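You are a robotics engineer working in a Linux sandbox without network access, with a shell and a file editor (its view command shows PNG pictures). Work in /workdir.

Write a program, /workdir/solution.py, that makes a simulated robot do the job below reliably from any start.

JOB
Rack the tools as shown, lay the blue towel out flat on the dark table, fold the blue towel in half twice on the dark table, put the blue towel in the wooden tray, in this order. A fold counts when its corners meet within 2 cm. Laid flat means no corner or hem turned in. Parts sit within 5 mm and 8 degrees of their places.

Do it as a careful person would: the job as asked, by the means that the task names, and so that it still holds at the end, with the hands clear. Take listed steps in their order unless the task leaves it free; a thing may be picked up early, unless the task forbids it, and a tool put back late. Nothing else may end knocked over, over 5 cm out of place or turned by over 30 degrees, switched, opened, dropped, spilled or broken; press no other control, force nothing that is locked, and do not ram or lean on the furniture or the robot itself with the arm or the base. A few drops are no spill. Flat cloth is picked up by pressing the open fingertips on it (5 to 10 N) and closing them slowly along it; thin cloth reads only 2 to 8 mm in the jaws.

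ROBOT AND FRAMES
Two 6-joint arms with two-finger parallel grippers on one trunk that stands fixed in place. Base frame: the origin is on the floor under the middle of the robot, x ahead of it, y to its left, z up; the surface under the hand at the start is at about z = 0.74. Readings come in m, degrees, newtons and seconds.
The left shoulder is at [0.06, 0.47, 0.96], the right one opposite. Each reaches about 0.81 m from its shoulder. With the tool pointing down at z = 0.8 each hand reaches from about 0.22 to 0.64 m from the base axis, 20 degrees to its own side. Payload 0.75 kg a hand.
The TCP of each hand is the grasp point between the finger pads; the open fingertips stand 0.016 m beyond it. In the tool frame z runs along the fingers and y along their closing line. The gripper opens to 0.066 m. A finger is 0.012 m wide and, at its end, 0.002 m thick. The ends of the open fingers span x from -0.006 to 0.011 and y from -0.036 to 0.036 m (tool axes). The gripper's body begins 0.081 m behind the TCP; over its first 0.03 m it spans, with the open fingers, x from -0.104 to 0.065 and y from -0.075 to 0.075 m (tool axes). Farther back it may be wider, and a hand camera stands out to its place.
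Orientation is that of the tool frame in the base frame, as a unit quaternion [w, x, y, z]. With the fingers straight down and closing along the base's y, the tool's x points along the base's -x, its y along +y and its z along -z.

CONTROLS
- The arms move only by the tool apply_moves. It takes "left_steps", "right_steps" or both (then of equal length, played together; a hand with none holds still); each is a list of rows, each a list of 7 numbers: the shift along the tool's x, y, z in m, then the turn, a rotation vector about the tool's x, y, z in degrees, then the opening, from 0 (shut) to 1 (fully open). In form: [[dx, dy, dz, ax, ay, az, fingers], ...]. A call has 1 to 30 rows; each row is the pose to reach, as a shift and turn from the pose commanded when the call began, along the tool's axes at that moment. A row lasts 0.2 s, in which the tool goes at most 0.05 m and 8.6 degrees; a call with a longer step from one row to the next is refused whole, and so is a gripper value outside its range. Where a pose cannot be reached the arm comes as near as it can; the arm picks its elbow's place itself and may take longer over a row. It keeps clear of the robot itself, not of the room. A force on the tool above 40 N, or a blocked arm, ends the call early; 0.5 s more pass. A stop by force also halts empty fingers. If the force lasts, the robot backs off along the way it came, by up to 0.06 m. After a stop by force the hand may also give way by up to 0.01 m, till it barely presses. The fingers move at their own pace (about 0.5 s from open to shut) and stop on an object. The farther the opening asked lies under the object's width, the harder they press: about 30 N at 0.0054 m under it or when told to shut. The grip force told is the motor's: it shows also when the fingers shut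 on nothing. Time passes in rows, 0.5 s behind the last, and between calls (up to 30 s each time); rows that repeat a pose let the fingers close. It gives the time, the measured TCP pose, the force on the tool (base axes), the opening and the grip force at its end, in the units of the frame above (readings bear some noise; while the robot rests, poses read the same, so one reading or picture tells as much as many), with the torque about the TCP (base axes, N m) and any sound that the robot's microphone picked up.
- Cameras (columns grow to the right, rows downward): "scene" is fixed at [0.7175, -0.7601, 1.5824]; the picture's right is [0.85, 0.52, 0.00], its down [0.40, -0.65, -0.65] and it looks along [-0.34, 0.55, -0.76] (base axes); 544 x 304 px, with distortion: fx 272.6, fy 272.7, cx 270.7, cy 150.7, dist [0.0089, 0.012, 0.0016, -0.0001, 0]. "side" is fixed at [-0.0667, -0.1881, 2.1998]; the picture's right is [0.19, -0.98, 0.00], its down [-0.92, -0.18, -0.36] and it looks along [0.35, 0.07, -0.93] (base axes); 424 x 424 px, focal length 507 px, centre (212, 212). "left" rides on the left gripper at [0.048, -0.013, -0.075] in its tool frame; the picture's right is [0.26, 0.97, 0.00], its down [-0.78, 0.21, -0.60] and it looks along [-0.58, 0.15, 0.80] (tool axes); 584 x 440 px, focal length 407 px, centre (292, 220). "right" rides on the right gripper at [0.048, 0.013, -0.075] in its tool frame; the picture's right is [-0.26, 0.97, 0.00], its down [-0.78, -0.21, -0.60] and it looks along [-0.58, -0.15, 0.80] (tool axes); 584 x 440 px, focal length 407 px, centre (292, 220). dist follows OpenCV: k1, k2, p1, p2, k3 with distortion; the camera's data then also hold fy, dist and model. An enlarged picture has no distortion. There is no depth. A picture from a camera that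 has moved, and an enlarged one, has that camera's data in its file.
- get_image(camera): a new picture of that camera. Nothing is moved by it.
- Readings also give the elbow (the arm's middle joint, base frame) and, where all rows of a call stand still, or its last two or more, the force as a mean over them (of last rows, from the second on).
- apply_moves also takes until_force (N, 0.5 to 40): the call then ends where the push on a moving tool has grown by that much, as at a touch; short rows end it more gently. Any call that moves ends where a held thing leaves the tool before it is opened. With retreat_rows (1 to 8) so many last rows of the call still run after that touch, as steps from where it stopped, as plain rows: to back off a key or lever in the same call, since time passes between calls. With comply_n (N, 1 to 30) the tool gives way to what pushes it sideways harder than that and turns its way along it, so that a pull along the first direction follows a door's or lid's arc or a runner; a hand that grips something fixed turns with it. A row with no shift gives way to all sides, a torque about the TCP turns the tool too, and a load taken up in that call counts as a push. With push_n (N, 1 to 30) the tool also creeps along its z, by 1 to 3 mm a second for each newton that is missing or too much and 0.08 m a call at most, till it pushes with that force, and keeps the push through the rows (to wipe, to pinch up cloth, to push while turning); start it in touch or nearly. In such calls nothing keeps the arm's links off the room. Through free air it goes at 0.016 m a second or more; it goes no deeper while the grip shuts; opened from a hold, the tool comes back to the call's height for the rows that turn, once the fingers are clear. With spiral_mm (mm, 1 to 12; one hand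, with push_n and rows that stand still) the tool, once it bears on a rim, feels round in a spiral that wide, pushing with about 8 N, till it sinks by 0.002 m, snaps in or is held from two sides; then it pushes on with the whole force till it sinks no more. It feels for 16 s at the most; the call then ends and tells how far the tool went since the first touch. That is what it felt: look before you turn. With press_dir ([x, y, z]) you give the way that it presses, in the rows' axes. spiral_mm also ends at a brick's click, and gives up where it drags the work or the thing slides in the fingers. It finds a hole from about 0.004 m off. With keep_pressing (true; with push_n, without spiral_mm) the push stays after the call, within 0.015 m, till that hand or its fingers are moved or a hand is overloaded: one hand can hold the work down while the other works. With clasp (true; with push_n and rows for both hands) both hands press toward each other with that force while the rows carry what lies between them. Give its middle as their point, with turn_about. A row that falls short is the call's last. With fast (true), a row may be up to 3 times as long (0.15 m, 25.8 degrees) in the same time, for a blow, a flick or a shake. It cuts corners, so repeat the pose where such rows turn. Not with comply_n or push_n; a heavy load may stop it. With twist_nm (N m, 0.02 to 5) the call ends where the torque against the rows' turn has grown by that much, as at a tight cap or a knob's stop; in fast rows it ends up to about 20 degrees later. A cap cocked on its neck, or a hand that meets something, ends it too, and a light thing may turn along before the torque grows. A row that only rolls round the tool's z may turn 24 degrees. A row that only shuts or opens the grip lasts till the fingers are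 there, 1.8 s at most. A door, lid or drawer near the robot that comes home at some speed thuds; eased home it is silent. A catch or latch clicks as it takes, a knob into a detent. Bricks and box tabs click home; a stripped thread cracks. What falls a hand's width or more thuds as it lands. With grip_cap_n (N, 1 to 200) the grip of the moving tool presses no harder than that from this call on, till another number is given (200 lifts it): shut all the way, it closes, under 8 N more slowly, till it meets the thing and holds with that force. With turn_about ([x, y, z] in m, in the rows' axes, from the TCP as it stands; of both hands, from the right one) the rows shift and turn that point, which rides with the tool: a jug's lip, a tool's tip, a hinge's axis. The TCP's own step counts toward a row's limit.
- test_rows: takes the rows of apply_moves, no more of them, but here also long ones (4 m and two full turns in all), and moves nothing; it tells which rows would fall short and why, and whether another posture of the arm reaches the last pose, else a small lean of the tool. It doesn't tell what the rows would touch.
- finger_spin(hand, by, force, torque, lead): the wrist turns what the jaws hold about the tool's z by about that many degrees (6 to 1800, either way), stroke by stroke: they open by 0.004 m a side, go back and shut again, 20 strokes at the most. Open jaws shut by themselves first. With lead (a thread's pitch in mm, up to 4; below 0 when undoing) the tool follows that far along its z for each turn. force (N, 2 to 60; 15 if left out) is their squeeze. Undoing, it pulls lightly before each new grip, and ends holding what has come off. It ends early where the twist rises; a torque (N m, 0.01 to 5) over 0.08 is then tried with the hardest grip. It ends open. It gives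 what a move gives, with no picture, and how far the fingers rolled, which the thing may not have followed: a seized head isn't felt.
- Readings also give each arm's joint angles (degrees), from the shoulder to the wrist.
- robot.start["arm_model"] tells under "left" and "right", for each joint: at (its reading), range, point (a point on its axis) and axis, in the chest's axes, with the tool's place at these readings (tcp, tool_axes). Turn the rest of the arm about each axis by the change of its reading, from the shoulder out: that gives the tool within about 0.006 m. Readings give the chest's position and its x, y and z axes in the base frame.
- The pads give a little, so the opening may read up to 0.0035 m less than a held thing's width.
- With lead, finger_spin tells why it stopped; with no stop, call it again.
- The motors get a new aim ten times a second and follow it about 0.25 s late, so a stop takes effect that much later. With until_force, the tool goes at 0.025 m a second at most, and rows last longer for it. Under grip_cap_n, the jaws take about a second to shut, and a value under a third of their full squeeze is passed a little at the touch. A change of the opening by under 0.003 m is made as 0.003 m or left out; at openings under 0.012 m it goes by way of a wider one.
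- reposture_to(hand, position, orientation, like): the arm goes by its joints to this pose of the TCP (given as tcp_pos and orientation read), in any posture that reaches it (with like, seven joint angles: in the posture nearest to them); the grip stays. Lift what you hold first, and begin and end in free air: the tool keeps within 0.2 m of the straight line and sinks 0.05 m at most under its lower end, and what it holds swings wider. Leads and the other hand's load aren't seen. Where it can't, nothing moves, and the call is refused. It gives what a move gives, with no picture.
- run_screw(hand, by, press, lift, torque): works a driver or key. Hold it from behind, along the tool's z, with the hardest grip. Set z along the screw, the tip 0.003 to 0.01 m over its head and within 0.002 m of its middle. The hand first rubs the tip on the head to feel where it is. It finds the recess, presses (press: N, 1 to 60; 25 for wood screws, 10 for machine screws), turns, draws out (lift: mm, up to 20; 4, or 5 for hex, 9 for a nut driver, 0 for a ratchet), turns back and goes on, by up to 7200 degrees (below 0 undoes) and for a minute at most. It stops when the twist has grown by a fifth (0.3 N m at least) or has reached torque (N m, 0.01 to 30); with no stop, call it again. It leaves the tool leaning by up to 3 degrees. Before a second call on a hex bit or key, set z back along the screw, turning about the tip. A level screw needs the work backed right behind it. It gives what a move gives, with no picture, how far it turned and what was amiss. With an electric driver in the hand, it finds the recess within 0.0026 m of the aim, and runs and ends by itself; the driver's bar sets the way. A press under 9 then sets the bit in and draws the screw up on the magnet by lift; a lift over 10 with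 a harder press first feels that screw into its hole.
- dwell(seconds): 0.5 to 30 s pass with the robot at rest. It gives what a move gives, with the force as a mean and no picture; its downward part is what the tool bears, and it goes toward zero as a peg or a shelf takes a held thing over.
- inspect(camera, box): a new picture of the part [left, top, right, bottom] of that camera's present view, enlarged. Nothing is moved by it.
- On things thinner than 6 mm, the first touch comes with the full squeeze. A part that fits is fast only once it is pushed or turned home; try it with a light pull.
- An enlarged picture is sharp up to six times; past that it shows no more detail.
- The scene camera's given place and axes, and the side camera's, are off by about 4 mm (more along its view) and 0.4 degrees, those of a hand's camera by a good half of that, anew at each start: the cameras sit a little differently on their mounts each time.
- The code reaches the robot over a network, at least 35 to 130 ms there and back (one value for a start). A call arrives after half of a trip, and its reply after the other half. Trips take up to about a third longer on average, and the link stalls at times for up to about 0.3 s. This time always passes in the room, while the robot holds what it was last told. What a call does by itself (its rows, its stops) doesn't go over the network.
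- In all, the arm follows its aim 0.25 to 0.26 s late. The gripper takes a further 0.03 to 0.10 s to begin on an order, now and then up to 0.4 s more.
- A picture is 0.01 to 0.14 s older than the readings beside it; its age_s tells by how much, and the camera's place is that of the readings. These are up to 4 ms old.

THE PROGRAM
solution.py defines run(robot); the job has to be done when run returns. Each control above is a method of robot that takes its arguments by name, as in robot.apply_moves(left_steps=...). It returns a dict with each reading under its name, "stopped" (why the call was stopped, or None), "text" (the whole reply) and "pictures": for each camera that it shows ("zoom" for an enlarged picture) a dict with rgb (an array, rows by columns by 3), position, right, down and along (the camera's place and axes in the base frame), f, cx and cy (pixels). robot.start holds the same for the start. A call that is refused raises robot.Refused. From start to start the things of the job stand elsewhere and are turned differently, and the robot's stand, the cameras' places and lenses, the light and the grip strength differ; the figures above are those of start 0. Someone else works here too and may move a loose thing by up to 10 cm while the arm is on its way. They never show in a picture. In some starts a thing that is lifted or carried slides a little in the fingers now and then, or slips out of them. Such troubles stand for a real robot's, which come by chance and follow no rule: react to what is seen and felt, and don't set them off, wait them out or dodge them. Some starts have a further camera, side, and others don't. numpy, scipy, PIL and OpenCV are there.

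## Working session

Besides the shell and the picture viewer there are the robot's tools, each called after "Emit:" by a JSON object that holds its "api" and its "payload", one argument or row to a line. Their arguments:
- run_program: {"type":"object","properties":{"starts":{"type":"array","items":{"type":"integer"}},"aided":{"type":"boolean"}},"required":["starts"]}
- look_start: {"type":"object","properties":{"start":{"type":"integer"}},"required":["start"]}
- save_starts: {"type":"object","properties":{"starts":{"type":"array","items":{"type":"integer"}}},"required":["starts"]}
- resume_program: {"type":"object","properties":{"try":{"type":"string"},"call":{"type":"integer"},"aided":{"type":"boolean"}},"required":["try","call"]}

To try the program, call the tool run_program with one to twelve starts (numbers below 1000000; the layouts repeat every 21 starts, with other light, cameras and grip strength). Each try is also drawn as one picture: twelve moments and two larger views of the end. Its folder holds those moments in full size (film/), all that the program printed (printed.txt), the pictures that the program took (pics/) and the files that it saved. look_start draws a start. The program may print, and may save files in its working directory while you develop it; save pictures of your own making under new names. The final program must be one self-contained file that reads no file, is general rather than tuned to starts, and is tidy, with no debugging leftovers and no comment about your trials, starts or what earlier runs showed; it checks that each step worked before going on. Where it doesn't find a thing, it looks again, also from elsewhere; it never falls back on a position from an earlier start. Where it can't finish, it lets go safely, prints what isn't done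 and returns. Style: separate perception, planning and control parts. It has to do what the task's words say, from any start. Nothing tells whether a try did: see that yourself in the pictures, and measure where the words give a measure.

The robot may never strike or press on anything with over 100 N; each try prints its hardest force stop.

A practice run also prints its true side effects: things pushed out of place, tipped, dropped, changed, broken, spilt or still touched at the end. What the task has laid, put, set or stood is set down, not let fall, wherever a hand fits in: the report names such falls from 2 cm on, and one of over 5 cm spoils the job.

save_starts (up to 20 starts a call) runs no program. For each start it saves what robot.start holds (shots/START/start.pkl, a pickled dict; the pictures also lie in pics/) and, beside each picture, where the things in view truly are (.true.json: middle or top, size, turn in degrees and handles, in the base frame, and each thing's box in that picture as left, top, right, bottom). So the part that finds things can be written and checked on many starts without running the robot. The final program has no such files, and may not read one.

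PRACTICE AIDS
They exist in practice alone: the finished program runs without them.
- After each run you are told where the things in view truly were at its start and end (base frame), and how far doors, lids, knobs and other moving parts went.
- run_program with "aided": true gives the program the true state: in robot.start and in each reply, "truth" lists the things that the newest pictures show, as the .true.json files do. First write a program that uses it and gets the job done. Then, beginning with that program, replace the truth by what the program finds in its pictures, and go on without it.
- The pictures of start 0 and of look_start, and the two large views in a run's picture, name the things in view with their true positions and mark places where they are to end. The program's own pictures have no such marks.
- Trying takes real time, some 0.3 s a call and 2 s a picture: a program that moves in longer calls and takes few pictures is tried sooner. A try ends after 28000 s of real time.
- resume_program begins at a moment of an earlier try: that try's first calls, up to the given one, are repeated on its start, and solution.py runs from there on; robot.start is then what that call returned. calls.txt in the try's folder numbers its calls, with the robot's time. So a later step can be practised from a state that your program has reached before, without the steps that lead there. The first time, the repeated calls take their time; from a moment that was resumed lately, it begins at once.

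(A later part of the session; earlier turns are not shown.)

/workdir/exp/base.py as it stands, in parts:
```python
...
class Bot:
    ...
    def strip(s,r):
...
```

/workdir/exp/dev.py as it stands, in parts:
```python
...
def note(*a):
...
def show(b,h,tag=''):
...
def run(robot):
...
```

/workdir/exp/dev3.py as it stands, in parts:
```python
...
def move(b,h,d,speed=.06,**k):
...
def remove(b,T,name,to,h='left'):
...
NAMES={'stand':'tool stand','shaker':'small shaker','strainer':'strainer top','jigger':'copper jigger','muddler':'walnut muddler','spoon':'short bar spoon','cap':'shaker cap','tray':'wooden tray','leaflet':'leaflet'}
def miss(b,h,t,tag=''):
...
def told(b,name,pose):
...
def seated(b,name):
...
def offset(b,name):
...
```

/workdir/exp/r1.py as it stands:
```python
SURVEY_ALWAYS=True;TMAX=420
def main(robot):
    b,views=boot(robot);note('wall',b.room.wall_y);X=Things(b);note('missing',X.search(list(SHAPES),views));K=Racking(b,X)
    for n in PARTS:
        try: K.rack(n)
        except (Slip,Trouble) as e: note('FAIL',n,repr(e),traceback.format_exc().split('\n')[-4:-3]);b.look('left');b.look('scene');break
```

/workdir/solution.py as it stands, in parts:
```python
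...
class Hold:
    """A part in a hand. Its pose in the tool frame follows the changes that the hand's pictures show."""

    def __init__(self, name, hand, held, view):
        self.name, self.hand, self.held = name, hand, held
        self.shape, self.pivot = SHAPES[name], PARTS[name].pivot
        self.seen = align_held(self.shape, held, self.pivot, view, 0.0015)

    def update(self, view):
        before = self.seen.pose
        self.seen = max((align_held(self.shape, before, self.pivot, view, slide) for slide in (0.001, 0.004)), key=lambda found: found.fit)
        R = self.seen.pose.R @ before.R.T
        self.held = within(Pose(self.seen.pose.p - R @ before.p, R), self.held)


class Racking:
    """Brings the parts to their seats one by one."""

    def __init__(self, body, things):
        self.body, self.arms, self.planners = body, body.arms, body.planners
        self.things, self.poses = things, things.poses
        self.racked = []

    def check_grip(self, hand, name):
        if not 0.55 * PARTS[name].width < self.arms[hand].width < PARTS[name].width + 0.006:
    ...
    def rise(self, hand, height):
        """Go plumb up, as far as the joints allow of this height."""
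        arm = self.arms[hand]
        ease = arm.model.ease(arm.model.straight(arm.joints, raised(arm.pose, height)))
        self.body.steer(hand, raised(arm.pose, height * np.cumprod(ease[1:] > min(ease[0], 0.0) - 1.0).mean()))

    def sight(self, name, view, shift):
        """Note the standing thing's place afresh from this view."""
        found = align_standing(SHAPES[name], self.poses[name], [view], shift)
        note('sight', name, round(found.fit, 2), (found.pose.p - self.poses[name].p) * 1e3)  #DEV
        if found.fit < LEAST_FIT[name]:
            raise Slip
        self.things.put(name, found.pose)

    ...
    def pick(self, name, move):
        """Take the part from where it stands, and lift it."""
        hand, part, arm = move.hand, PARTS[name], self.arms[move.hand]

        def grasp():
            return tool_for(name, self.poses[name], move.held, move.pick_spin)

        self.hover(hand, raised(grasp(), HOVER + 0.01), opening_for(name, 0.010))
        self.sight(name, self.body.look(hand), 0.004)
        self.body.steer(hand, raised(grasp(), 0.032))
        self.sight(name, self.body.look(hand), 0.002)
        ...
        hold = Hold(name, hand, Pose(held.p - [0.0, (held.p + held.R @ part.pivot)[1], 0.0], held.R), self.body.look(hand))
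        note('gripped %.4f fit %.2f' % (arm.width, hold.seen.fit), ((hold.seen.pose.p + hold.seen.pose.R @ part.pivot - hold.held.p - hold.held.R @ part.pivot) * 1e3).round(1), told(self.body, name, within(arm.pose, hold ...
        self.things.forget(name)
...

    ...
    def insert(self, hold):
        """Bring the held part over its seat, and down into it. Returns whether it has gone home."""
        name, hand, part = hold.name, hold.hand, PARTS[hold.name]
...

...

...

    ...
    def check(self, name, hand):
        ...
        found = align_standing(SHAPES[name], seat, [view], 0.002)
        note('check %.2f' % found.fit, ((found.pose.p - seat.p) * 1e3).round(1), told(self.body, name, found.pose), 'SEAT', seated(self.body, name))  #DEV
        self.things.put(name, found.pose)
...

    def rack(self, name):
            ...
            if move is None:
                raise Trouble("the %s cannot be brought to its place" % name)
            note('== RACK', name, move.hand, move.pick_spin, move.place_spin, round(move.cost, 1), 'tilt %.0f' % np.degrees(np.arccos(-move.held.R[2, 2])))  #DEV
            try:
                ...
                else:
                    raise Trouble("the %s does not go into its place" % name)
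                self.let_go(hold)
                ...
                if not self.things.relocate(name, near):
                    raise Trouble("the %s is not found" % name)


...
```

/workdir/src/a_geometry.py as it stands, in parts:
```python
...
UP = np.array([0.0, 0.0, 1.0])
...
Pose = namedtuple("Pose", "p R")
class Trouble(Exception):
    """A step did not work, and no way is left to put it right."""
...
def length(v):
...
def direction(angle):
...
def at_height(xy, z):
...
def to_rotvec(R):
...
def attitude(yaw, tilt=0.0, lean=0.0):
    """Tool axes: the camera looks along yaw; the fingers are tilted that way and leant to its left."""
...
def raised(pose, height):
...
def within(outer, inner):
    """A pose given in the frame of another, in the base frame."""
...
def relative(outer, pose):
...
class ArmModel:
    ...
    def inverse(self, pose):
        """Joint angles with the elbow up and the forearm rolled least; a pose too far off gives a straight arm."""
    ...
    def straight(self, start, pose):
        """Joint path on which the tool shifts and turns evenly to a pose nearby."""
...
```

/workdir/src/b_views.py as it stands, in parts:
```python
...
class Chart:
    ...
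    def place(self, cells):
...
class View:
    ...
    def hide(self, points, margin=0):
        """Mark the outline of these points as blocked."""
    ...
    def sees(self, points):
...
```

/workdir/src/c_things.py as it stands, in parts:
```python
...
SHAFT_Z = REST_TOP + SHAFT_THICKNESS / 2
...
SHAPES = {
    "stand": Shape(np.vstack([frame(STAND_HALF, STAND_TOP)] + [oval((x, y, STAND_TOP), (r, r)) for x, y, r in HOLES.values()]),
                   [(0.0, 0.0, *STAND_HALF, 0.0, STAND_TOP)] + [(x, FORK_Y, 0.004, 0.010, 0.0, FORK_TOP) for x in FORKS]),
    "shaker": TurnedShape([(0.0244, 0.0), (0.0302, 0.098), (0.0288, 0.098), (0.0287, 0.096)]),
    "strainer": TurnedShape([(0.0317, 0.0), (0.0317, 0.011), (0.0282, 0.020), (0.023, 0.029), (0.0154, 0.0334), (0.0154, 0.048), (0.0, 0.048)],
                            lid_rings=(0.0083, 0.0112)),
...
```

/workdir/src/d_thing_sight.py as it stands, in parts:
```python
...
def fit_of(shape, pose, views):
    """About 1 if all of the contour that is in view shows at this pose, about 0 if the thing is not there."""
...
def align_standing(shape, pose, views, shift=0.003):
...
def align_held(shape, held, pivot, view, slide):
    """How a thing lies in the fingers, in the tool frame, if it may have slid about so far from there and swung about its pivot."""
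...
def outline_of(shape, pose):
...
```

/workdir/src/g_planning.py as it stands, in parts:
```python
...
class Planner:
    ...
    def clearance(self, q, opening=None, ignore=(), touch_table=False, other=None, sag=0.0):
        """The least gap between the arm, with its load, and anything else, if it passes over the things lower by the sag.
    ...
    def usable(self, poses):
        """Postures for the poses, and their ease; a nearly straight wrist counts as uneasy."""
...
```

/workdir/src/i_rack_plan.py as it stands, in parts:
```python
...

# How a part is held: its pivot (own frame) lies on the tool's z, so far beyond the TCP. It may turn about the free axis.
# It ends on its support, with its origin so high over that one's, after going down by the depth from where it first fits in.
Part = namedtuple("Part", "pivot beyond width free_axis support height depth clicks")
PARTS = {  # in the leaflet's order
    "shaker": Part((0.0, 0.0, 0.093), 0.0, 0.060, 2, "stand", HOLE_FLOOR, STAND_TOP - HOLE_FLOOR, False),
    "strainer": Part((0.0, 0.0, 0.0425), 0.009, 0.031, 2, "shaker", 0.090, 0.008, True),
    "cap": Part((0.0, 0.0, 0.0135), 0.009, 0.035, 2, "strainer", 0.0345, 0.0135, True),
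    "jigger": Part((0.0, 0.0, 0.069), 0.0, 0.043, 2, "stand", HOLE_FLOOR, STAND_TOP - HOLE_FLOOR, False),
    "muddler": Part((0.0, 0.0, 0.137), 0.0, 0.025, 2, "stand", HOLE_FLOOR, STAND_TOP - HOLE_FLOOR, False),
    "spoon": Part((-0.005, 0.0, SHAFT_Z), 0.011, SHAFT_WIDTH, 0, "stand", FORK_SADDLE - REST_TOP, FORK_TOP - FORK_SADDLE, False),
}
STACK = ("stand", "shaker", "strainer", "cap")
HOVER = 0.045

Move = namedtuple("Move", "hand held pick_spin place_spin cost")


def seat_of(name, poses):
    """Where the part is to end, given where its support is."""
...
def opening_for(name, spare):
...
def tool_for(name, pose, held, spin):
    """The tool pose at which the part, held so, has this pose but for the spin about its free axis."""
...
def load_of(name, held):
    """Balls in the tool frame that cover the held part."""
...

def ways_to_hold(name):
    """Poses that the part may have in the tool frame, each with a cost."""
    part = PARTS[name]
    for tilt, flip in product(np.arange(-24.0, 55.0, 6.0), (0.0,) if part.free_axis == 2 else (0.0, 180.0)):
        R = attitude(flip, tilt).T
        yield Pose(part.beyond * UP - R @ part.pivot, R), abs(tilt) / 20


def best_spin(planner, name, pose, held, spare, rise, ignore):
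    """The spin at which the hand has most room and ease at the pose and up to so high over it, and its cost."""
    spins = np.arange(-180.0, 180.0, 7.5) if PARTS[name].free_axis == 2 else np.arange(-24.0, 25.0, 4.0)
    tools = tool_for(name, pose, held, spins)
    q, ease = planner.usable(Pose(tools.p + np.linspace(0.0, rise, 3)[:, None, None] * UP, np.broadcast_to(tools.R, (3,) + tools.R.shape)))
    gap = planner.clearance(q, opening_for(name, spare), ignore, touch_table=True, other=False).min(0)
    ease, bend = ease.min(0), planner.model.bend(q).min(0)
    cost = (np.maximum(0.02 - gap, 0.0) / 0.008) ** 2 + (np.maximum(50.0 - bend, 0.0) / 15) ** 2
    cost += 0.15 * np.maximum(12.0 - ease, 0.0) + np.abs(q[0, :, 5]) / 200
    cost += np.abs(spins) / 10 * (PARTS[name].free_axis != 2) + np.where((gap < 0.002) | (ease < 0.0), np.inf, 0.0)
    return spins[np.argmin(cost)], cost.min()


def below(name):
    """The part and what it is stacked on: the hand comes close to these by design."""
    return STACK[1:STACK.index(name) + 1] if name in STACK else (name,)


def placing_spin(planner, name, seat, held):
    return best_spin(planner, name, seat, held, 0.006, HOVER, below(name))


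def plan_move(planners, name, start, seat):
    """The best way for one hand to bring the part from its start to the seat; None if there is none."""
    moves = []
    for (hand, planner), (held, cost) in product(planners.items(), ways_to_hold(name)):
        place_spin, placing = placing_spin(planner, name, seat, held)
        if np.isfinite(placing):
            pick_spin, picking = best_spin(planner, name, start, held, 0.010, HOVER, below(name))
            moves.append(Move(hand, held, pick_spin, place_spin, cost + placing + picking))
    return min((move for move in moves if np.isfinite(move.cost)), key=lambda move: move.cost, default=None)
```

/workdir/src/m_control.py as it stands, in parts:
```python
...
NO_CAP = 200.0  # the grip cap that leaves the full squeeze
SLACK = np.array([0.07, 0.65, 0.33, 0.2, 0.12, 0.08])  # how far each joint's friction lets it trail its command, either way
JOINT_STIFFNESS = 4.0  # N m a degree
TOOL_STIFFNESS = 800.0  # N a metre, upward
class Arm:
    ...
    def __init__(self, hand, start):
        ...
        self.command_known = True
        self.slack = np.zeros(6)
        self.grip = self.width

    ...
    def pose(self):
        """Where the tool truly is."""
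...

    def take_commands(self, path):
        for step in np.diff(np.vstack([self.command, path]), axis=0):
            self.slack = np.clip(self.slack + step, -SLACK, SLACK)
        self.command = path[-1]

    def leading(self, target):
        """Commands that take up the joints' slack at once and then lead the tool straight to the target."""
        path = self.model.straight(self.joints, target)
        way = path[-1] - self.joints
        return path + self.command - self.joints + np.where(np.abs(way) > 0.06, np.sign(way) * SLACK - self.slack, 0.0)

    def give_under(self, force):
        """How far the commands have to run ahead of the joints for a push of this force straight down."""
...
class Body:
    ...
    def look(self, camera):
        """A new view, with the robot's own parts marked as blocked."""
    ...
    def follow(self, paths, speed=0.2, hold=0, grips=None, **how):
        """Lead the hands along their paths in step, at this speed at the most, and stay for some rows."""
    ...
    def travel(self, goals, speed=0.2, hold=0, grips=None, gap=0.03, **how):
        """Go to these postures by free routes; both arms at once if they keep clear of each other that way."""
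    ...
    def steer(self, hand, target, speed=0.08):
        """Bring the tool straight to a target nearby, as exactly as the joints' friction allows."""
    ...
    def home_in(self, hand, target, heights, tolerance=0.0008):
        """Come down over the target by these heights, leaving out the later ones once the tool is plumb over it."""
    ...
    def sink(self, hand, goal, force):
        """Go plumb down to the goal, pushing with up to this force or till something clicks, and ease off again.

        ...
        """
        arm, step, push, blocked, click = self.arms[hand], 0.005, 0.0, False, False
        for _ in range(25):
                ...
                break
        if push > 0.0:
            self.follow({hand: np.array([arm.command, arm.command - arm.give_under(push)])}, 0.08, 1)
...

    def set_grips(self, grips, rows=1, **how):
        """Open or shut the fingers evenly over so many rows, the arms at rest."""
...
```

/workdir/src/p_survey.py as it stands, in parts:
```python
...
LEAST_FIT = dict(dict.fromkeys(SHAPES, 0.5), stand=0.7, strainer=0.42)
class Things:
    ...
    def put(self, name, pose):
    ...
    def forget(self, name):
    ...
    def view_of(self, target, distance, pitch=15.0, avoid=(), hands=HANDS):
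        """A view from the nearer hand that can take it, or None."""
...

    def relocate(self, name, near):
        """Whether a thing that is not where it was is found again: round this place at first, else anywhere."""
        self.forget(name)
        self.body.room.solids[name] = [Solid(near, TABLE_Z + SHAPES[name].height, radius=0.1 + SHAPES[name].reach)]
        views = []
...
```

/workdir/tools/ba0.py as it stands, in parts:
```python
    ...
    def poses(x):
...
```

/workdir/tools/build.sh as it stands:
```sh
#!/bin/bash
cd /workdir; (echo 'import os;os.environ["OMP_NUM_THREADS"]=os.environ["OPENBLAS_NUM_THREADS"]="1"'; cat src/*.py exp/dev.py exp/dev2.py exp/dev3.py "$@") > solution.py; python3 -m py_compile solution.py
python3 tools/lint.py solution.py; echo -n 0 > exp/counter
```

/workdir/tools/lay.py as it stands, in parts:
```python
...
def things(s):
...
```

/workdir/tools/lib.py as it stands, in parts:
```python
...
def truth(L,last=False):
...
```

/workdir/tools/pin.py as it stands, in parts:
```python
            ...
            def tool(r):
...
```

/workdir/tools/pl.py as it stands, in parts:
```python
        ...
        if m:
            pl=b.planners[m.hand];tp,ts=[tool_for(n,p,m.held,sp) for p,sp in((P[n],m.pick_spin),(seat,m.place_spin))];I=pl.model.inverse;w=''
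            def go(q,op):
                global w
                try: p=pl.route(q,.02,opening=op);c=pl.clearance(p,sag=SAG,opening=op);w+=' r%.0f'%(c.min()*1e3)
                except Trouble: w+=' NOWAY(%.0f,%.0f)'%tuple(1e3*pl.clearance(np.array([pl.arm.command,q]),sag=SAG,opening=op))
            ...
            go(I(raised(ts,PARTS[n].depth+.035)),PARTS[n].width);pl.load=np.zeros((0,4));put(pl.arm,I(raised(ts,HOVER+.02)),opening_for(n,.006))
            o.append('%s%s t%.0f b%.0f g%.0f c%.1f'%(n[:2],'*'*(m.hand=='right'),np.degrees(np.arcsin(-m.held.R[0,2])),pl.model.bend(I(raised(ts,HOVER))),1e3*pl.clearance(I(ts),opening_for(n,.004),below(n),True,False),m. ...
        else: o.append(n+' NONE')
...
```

```bash
cd /workdir; python3 - <<'E'
import re
p='src/i_rack_plan.py';s=open(p).read()
s=s.replace('''# How a part is held: its pivot (own frame) lies on the tool's z, so far beyond the TCP. It may turn about the free axis.
''','''# How a part is held: its pivot (own frame) lies on the tool's z, so far beyond the TCP, the first choice being the safer.
# It may turn about the free axis.
''')
s=s.replace('Part((0.0, 0.0, 0.093), 0.0, ','Part((0.0, 0.0, 0.093), (-0.004, 0.004), ').replace('0.0425), 0.009,','0.0425), (0.009,),').replace('0.0135), 0.009,','0.0135), (0.009,),')
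s=s.replace('0.069), 0.0, ','0.069), (0.0, 0.011), ').replace('0.137), 0.0, ','0.137), (0.0,), ').replace('Part((-0.005, 0.0, SHAFT_Z), 0.011,','Part((0.004, 0.0, SHAFT_Z), (0.011,),')
a=s.index('def ways_to_hold');b=s.index('def below')
s=s[:a]+'''def ways_to_hold(name):
    """Poses that the part may have in the tool frame, each with a cost."""
    part = PARTS[name]
    for (rank, beyond), tilt, flip in product(enumerate(part.beyond), np.arange(-24.0, 55.0, 6.0), (0.0,) if part.free_axis == 2 else (0.0, 180.0)):
        R = attitude(flip, tilt).T
        yield Pose(beyond * UP - R @ part.pivot, R), abs(tilt) / 20 + 2.0 * rank


def best_spin(planner, name, pose, held, spare):
    """The spin at which the hand has most room and ease at the pose and over it, and its cost."""
    spins = np.arange(-180.0, 180.0, 7.5) if PARTS[name].free_axis == 2 else np.arange(-15.0, 16.0, 3.0)
    tools = tool_for(name, pose, held, spins)
    heights = np.linspace(0.0, HOVER + 0.005, 3)[:, None, None]
    q, ease = planner.usable(Pose(tools.p + heights * UP, np.broadcast_to(tools.R, (3,) + tools.R.shape)))
    gap = planner.clearance(q, opening_for(name, spare), below(name), touch_table=True, other=False).min(0)
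    ease, bend = ease.min(0), planner.model.bend(q).min(0)
    cost = (np.maximum(0.018 - gap, 0.0) / 0.008) ** 2 + (np.maximum(50.0 - bend, 0.0) / 15) ** 2
    cost += 0.15 * np.maximum(12.0 - ease, 0.0) + np.abs(q[0, :, 5]) / 200 + (spins / 10) ** 2 * (PARTS[name].free_axis != 2)
    lack = np.maximum(1000.0 * (0.002 - gap), -ease)
    cost += np.where(lack > 0.0, IMPOSSIBLE * (1.0 + lack), 0.0)
    return spins[np.argmin(cost)], cost.min()


'''+s[b:]
a=s.index('def placing_spin')
s=s[:a]+'''def placing_spin(planner, name, seat, held):
    return best_spin(planner, name, seat, held, 0.005)


def plan_move(planners, name, start, seat):
    """The best way for one hand to bring the part from its start to the seat; None if there is none."""
    moves = []
    for (hand, planner), (held, cost) in product(planners.items(), ways_to_hold(name)):
        placing = placing_spin(planner, name, seat, held)[1]
        if placing < IMPOSSIBLE:
            spin, picking = best_spin(planner, name, start, held, PICK_SPARE)
            moves.append(Move(hand, held, spin, cost + placing + picking))
    return min((move for move in moves if move.cost < IMPOSSIBLE), key=lambda move: move.cost, default=None)


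'''
s=s.replace('HOVER = 0.045\n','HOVER = 0.045\nPICK_SPARE = 0.009  # between each open finger and the part\nIMPOSSIBLE = 1000.0  # a cost\n').replace('"hand held pick_spin place_spin cost"','"hand held spin cost"')
open(p,'w').write(s)
p='tools/pl.py';s=open(p).read()
s=s.replace("pl=b.planners[m.hand];","pl=b.planners[m.hand];ps=placing_spin(pl,n,seat,m.held)[0];").replace('m.pick_spin','m.spin').replace('m.place_spin','ps').replace("'%s%s t%.0f b","'%s%s y%.0f t%.0f b").replace("(m.hand=='right'),np","(m.hand=='right'),1e3*(m.held.p+m.held.R@PARTS[n].pivot)[2],np").replace("w+=' r%.0f'%(c.min()*1e3)","pass")
open(p,'w').write(s)
E
cd tools; time python3 pl.py
```

```text
0 sh y-4 t-0 b45 g37 c0.1|st y9 t6 b49 g85 c0.3|ca y9 t36 b85 g88 c2.6|ji y0 t6 b64 g16 c0.6|mu y0 t-0 b58 g52 c0.2|sp y11 t-6 b42 g6 c3.8 lean 0,0
1 sh y-4 t12 b49 g37 c0.6|st y9 t12 b43 g83 c0.9|ca y9 t12 b42 g88 c1.0|ji y0 t24 b42 g14 c2.2|mu y0 t24 b44 g50 c1.5|sp y11 t-0 b55 g8 c2.7 lean 0,6
2 sh y-4 t12 b44 g47 c0.8|st y9 t18 b50 g85 c1.0|ca y9 t18 b49 g90 c1.4|ji y0 t18 b49 g16 c1.3|mu y0 t18 b49 g50 c0.9|sp y11 t-0 b61 g8 c2.8 lean 0,6
3 sh y-4 t-0 b60 g49 c0.0|st y9 t-0 b54 g90 c0.0|ca y9 t30 b88 g95 c2.0|ji y0 t6 b55 g16 c0.8|mu y0 t12 b54 g51 c0.7|sp y11 t-6 b37 g6 c4.7 lean 0,0
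4 sh y-4 t-0 b65 g49 c0.0|st y9 t-0 b59 g89 c0.0|ca y9 t6 b66 g94 c0.5|ji y0 t6 b61 g16 c0.9|mu y0 t-0 b43 g51 c0.3|sp y11 t-0 b42 g6 c3.5 lean 0,0
5 sh y-4 t6 b49 g40 c0.3|st y9 t6 b43 g84 c0.6|ca y9 t6 b42 g89 c0.7|ji y0 t18 b48 g16 c1.4|mu y0 t18 b48 g50 c0.9|sp y11 t-0 b65 g8 c2.8 lean 0,6
6 sh y-4 t-0 b80 g29 c0.0|st y9 t-0 b75 g82 c0.0|ca y9 t-0 b75 g87 c0.1|ji y0 t-12 b50 g16 c0.8|mu y0 t12 b54 g53 c0.6|sp y11 t-0 b79 g8 c2.5 lean 0,6
7 sh y-4 t18 b43 g31 c1.2|st y9 t24 b49 g82 c1.5|ca y9 t24 b49 g87 c1.9|ji y0 t6 b49 g16 c0.5|mu y0 t-0 b48 g53 c0.1|sp y11 t-12 b37 g4 c5.5 lean 0,-3
8 sh y-4 t6 b47 g43 c0.4|st y9 t12 b51 g83 c0.6|ca y9 t36 b81 g88 c2.5|ji y0 t6 b67 g16 c0.5|mu y0 t6 b72 g53 c0.4|sp y11 t-0 b75 g8 c2.8 lean 0,3
9 sh y-4 t18 b50 g45 c0.9|st y9 t18 b46 g84 c1.3|ca y9 t18 b45 g89 c1.1|ji y0 t24 b45 g14 c2.3|mu y0 t24 b46 g50 c1.3|sp y11 t-0 b54 g8 c2.6 lean 0,6
10 sh y-4 t12 b51 g27 c0.6|st y9 t12 b46 g64 c0.7|ca y9 t12 b45 g69 c0.8|ji y0 t24 b43 g14 c2.6|mu y0 t24 b45 g50 c1.4|sp y11 t-0 b56 g8 c2.7 lean 0,6
11 sh y-4 t18 b50 g38 c1.5|st y9 t24 b56 g82 c1.3|ca y9 t18 b45 g88 c1.1|ji y0 t36 b47 g10 c4.0|mu y0 t36 b49 g52 c2.3|sp y11 t-0 b43 g8 c2.8 lean 0,6
12 sh y-4 t24 b46 g21 c1.4|st y9 t24 b43 g45 c1.8|ca y9 t24 b42 g50 c2.1|ji y0 t36 b46 g5 c5.9|mu y0 t42 b46 g49 c2.6|sp y11 t6 b39 g6 c4.4 lean 0,9
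13 sh y-4 t12 b47 g27 c0.7|st y9 t18 b52 g72 c0.9|ca y9 t18 b51 g76 c0.9|ji y11 t54 b34 g4 c11.2|mu y0 t48 b41 g17 c3.4|sp y11 t12 b39 g3 c7.7 lean 0,15
14 sh y-4 t6 b49 g39 c0.3|st y9 t6 b43 g86 c0.6|ca y9 t12 b52 g91 c0.6|ji y0 t6 b55 g16 c0.7|mu y0 t12 b62 g51 c0.7|sp y11 t-12 b35 g4 c5.7 lean 0,-3
15 sh y-4 t-0 b54 g36 c0.0|st y9 t6 b57 g84 c0.8|ca y9 t-0 b47 g89 c0.1|ji y0 t6 b49 g16 c0.8|mu y0 t12 b49 g51 c0.6|sp y11 t-0 b74 g8 c2.6 lean 0,6
16 sh y-4 t12 b47 g40 c0.7|st y9 t18 b52 g83 c0.9|ca y9 t18 b51 g88 c1.4|ji y0 t24 b44 g14 c2.4|mu y0 t42 b68 g49 c2.8|sp y11 t-0 b55 g8 c2.6 lean 0,6
17 sh y-4 t6 b47 g36 c0.4|st y9 t12 b51 g85 c0.6|ca y9 t12 b50 g90 c0.6|ji y0 t6 b58 g16 c0.6|mu y0 t-0 b51 g52 c0.0|sp y11 t-12 b42 g4 c4.7 lean 0,-3
18 sh y-4 t-0 b66 g36 c0.1|st y9 t-0 b61 g84 c0.0|ca y9 t6 b68 g89 c0.9|ji y0 t6 b61 g16 c0.8|mu y0 t6 b51 g51 c0.3|sp y11 t-0 b83 g8 c2.6 lean 0,6
19 sh y-4 t6 b45 g34 c0.5|st y9 t12 b50 g79 c0.6|ca y9 t36 b80 g54 c2.9|ji y0 t24 b40 g14 c2.7|mu y0 t24 b43 g51 c1.5|sp y11 t-0 b56 g8 c2.7 lean 0,6
20 sh y-4 t12 b46 g34 c0.7|st y9 t12 b41 g82 c1.2|ca y9 t18 b50 g86 c1.1|ji y0 t6 b66 g16 c0.4|mu y0 t-0 b71 g56 c0.0|sp y11 t-0 b65 g8 c2.6 lean 0,3
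real	1m15.914s
user	1m15.516s
sys	0m0.372s
```

```bash
cd /workdir; for r in runs/037_start* runs/036_start*; do grep -E "RACK|stand " $r/o.txt | grep -v seek | awk '{ if ($0 ~ /RACK/) printf " %s:", substr($5,1,3); else printf " %s", $4 }'; echo; done; grep -h check runs/03[567]_start*/o.txt | awk '{printf "%s ", $4}'
```

```text
 sha:
 sha: 0.80 0.87 str: 1.34 1.32 cap: 1.49 1.42 jig: 1.11 1.09 mud:
 sha: 1.02 1.08 str: 1.52 1.41 cap: 1.48 1.44 jig: 1.07 0.71 0.73 0.83 0.70 0.71
 sha: 0.79 0.83 str: 0.00 0.00 cap:
 sha: 0.72 0.84 str: 0.61 0.69 cap: 0.59 0.64 jig: 1.14 1.14 mud: 1.08 1.12 spo: 0.00 0.00 0.00 0.00 0.00 0.00
 sha: 0.72 0.60 str: 1.26 1.25 cap: 1.42 1.39 jig: 1.13 1.10 1.08 0.69 0.79 0.71

 sha: 0.09 0.63 str: str: 0.72 0.66 cap: 0.00 0.00 jig: 0.63 0.65 0.63 0.61 0.61 0.56



1.01 0.58 0.98 0.92 1.43 0.72 0.98 1.29 0.61 1.39 0.75 0.88 0.87 0.91 1.13 0.74 0.89 0.86 0.06 0.06 
```

```bash
cd /workdir; python3 - <<'E'
p='src/m_control.py';s=open(p).read()
s=s.replace("[0.07, 0.65, 0.33, 0.2, 0.12, 0.08]","[0.03, 0.65, 0.33, 0.1, 0.12, 0.04]")
s=s.replace("        self.slack = np.zeros(6)\n","        self.slack, self.sag = np.zeros((2, 6))\n")
s=s.replace('''    def take_commands(self, path):
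''','''    def take_commands(self, path):
        """Note the commands that were just run. Over short moves the sag is averaged, since each ends a little off by chance."""
        weight = 1.0 if np.abs(path[-1] - self.command).max() > 4.0 else 0.5
''').replace('''        self.command = path[-1]

''','''        self.command = path[-1]
        self.sag += weight * (self.command - self.slack - self.joints - self.sag)

''')
s=s.replace('''        way = path[-1] - self.joints
        return path + self.command - self.joints + np.where(np.abs(way) > 0.06, np.sign(way) * SLACK - self.slack, 0.0)
''','''        way = path[-1] - (self.command - self.slack - self.sag)
        return path + self.sag + np.where(np.abs(way) > 0.06, np.sign(way) * SLACK, self.slack)
''')
a=s.index("        arm, step, push, blocked, click");b=s.index("        if push > 0.0:")
s=s[:a]+'''        arm, push, click = self.arms[hand], 0.0, False
        for _ in range(25):
            height, more = arm.pose.p[2] - goal.p[2], min(4.0, force + 0.5 - push)
            if click or push >= force or height < -0.009:
                break
            if push > 2.5:
                plumb = 0.6 * (arm.model.inverse(raised(goal, height)) - arm.joints)
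                went = self.follow({hand: np.array([arm.command, arm.command + plumb + arm.give_under(more)])}, 0.08, 1)
            else:
                went = self.steer(hand, raised(goal, height - more / TOOL_STIFFNESS))
            push = max(push + more - TOOL_STIFFNESS * (height - (arm.pose.p[2] - goal.p[2])), 0.0) * went
            click = "snap" in (self.reply.get("heard") or "")
            miss(self, hand, goal, 'push %.0f' % push)  #DEV
            if not went:
                break
'''+s[b:]
open(p,'w').write(s)
E
cat > src/q_rack.py <<'E'
# ======================================================================================
# Control: racking the tools
# ======================================================================================

# Shifts from a seat's estimated place at which a part is tried, one after the other.
SEAT_SEARCH = np.vstack([np.zeros((2, 2)), 0.0018 * direction(np.arange(0.0, 720.0, 144.0)), 0.0033 * direction(np.arange(36.0, 756.0, 144.0))])


class Hold:
    """A part in a hand. Its pose in the tool frame follows the changes that the hand's pictures show."""

    def __init__(self, name, hand, held, view):
        self.name, self.hand, self.held = name, hand, held
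        self.shape, self.pivot = SHAPES[name], PARTS[name].pivot
        self.seen = align_held(self.shape, held, self.pivot, view, 0.0015)

    def update(self, view):
        before = self.seen.pose
        unmoved = fit_of(self.shape, within(view.tool, before), [view])
        starts = [(0.0, 0.001)] + [(drop, 0.003) for drop in (0.0, 0.007, 0.014, 0.021) if unmoved < 0.75 * self.seen.fit]
        found = max((align_held(self.shape, Pose(before.p - drop * view.tool.R[2], before.R), self.pivot, view, slide) for drop, slide in starts),
                    key=lambda found: found.fit)
        self.log = '%.2f %.2f %.2f' % (self.seen.fit, unmoved, found.fit)  #DEV
        if found.fit > max(unmoved + 0.12, 0.7 * self.seen.fit):
            R = found.pose.R @ before.R.T
            self.held, self.seen = within(Pose(found.pose.p - R @ before.p, R), self.held), found


class Racking:
    """Brings the parts to their seats one by one."""

    def __init__(self, body, things):
        self.body, self.arms, self.planners = body, body.arms, body.planners
        self.things, self.poses = things, things.poses
        self.racked = []

    def check_grip(self, hand, name):
        if not 0.55 * PARTS[name].width < self.arms[hand].width < PARTS[name].width + 0.006:
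            raise Slip

    def hover(self, hand, tool, opening):
        self.body.travel({hand: self.body.models[hand].inverse(tool)}, hold=2, grips={hand: opening}, gap=0.02,
                         opening=max(opening, self.arms[hand].width))

    def rise(self, hand, height):
        """Go plumb up, as far as the joints allow of this height."""
        arm = self.arms[hand]
        ease = arm.model.ease(arm.model.straight(arm.joints, raised(arm.pose, height)))
        self.body.steer(hand, raised(arm.pose, height * np.cumprod(ease[1:] > min(ease[0], 0.0) - 1.0).mean()))

    def sight(self, name, view, shift):
        """Note the standing thing's place afresh from this view."""
        found = align_standing(SHAPES[name], self.poses[name], [view], shift)
        note('sight', name, round(found.fit, 2), (found.pose.p - self.poses[name].p) * 1e3)  #DEV
        if found.fit < LEAST_FIT[name]:
            raise Slip
        self.things.put(name, found.pose)

    def look_past(self, hold, update=True):
        """A view from the hand, with its part marked as blocking it; first see how that lies in the fingers now."""
        self.check_grip(hold.hand, hold.name)
        view = self.body.look(hold.hand)
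        if update:
            was = hold.held  #DEV
            hold.update(view)
            now = hold.held; note('held', hold.log, *(() if now is was else (((now.p + now.R @ hold.pivot - was.p - was.R @ hold.pivot) * 1e3).round(1), to_rotvec(now.R @ was.R.T).round(1), told(self.body, hold.name, within(view.tool, now)))))  #DEV
        self.planners[hold.hand].load = load_of(hold.name, hold.held)
        view.hide(outline_of(hold.shape, within(view.tool, hold.held)), 3)
        return view

    def pick(self, name, move):
        """Take the part from where it stands, and lift it."""
        hand, part, arm = move.hand, PARTS[name], self.arms[move.hand]

        def grasp():
            return tool_for(name, self.poses[name], move.held, move.spin)

        self.hover(hand, raised(grasp(), HOVER + 0.01), opening_for(name, PICK_SPARE))
        self.sight(name, self.body.look(hand), 0.004)
        self.body.steer(hand, raised(grasp(), 0.034))
        self.sight(name, self.body.look(hand), 0.002)
        for height in (0.026, 0.012, 0.0):
            self.body.steer(hand, raised(grasp(), height))
            miss(self.body, hand, raised(grasp(), height))  #DEV
        self.body.set_grips({hand: part.width + 0.002}, grip_cap_n=NO_CAP)
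        self.body.set_grips({hand: 0.0})
        self.check_grip(hand, name)
        held = relative(arm.pose, self.poses[name])
        hold = Hold(name, hand, Pose(held.p - [0.0, (held.p + held.R @ part.pivot)[1], 0.0], held.R), self.body.look(hand))
        note('gripped %.4f fit %.2f' % (arm.width, hold.seen.fit), ((hold.seen.pose.p + hold.seen.pose.R @ part.pivot - hold.held.p - hold.held.R @ part.pivot) * 1e3).round(1), told(self.body, name, within(arm.pose, hold.held)))  #DEV
        self.things.forget(name)
        self.rise(hand, HOVER)
        self.look_past(hold)
        return hold

    def move_stand(self, pose):
        """Note a new place of the stand, with what is in it."""
        before = self.poses["stand"]
        for name in ["stand"] + self.racked:
            self.things.put(name, within(pose, relative(before, self.poses[name])))

    def follow_stand(self, view):
        """Note the stand's place afresh if the view shows it clearly. Returns False if it is plainly not there."""
        for name in self.racked:
            view.hide(outline_of(SHAPES[name], self.poses[name]), 3)
        shown = view.sees(outline_of(SHAPES["stand"], self.poses["stand"])).sum()
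        found = align_standing(SHAPES["stand"], self.poses["stand"], [view], 0.0012)
        note('stand %.2f %d' % (found.fit, shown), ((found.pose.p - self.poses['stand'].p) * 1e3).round(1), told(self.body, 'stand', found.pose))  #DEV
        if found.fit > 0.6 and shown > 30:
            self.move_stand(found.pose)
        return found.fit > 0.3 or shown < 60

    def find_stand(self):
        """Look for the stand round its last place."""
        group = {name: self.poses[name] for name in ["stand"] + self.racked}
        for name in self.racked:
            self.things.forget(name)
        found = self.things.relocate("stand", group["stand"].p, 0.16 * bool(self.racked)) and self.poses["stand"]
        self.poses.update(group)
        self.move_stand(found or group["stand"])

    def insert(self, hold, shift):
        """Bring the held part over its seat, and down into it. Returns whether it has gone home."""
        name, hand, part = hold.name, hold.hand, PARTS[hold.name]
        spin = placing_spin(self.planners[hand], name, seat_of(name, self.poses), hold.held)[0]

        def home():
            seat = seat_of(name, self.poses)
            return tool_for(name, Pose(seat.p + at_height(shift, 0.0), seat.R), hold.held, spin)

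        self.hover(hand, raised(home(), part.depth + 0.033), 0.0)
        if not self.follow_stand(self.look_past(hold)):
            self.find_stand()
            return False
        self.body.steer(hand, raised(home(), part.depth + 0.018))
        self.follow_stand(self.look_past(hold, update=False))
        self.body.home_in(hand, raised(home(), part.depth), (0.011, 0.007, 0.005, 0.004, 0.003))
        self.check_grip(hand, name)
        self.body.look(hand); note('above', offset(self.body, name))  #DEV
        left, click = self.body.sink(hand, home(), 32.0 if part.clicks else 4.5)
        self.body.look(hand); note('in %.1f' % (left * 1e3), click, offset(self.body, name))  #DEV
        if click or abs(left) < 0.45 * min(part.depth, 0.011):
            return True
        self.rise(hand, part.depth + 0.03 - left)
        return False

    def let_go(self, hand, name):
        self.planners[hand].load = np.zeros((0, 4))
        self.body.set_grips({hand: opening_for(name, 0.005)})
        self.rise(hand, HOVER + 0.01)

    def is_seated(self, name, hand):
        """Whether the part shows at its seat, from where the hand is or else from a better place."""
        self.things.put(name, seat_of(name, self.poses))
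        self.racked.append(name)
        for pitch in (None, 10.0, 25.0)[PARTS[name].free_axis != 2:]:
            view = self.body.look(hand) if pitch is None else self.things.view_of(self.poses[name].p, 0.24, pitch)
            if view is None:
                continue
            found = align_standing(SHAPES[name], self.poses[name], [view], 0.002)
            if pitch is not None:
                self.follow_stand(view)
            off = found.pose.p - seat_of(name, self.poses).p
            note('check %.2f' % found.fit, (off @ self.poses['stand'].R * 1e3).round(1), told(self.body, name, found.pose), 'SEAT', seated(self.body, name))  #DEV
            if found.fit > LEAST_FIT[name] and length(off) < 0.006:
                self.things.put(name, found.pose)
                return True
        self.racked.remove(name)
        return False

    def rack(self, name):
        for _ in range(4):
            move = plan_move(self.planners, name, self.poses[name], seat_of(name, self.poses))
            if move is None:
                raise Trouble("the %s cannot be brought to its place" % name)
            note('== RACK', name, move.hand, move.spin, round(move.cost, 1), 'tilt %.0f' % np.degrees(np.arccos(-move.held.R[2, 2])))  #DEV
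            try:
                hold = self.pick(name, move)
                if not any(self.insert(hold, shift) for shift in SEAT_SEARCH):
                    raise Trouble("the %s does not go into its place" % name)
                self.let_go(move.hand, name)
                if self.is_seated(name, move.hand):
                    return
            except Slip:
                note('SLIP', traceback.format_exc().split('\n')[-5].strip(), self.arms[move.hand].width, self.body.robot.truth.get(NAMES[name]))  #DEV
                self.planners[move.hand].load = np.zeros((0, 4))
            if not self.things.relocate(name, self.poses[name].p if name in self.poses else self.arms[move.hand].pose.p):
                raise Trouble("the %s is not found" % name)
        raise Trouble("the %s does not stay in its place" % name)


E
python3 - <<'E'
p='/workdir/src/p_survey.py';s=open(p).read()
s=s.replace("def relocate(self, name, near):","def relocate(self, name, near, height=0.0):").replace("TABLE_Z + SHAPES[name].height, radius","TABLE_Z + max(SHAPES[name].height, height), radius")
open(p,'w').write(s)
E
sed -i 's/TMAX=420/TMAX=520/' exp/r1.py; tools/build.sh exp/r1.py
```

```text
(no output)
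```

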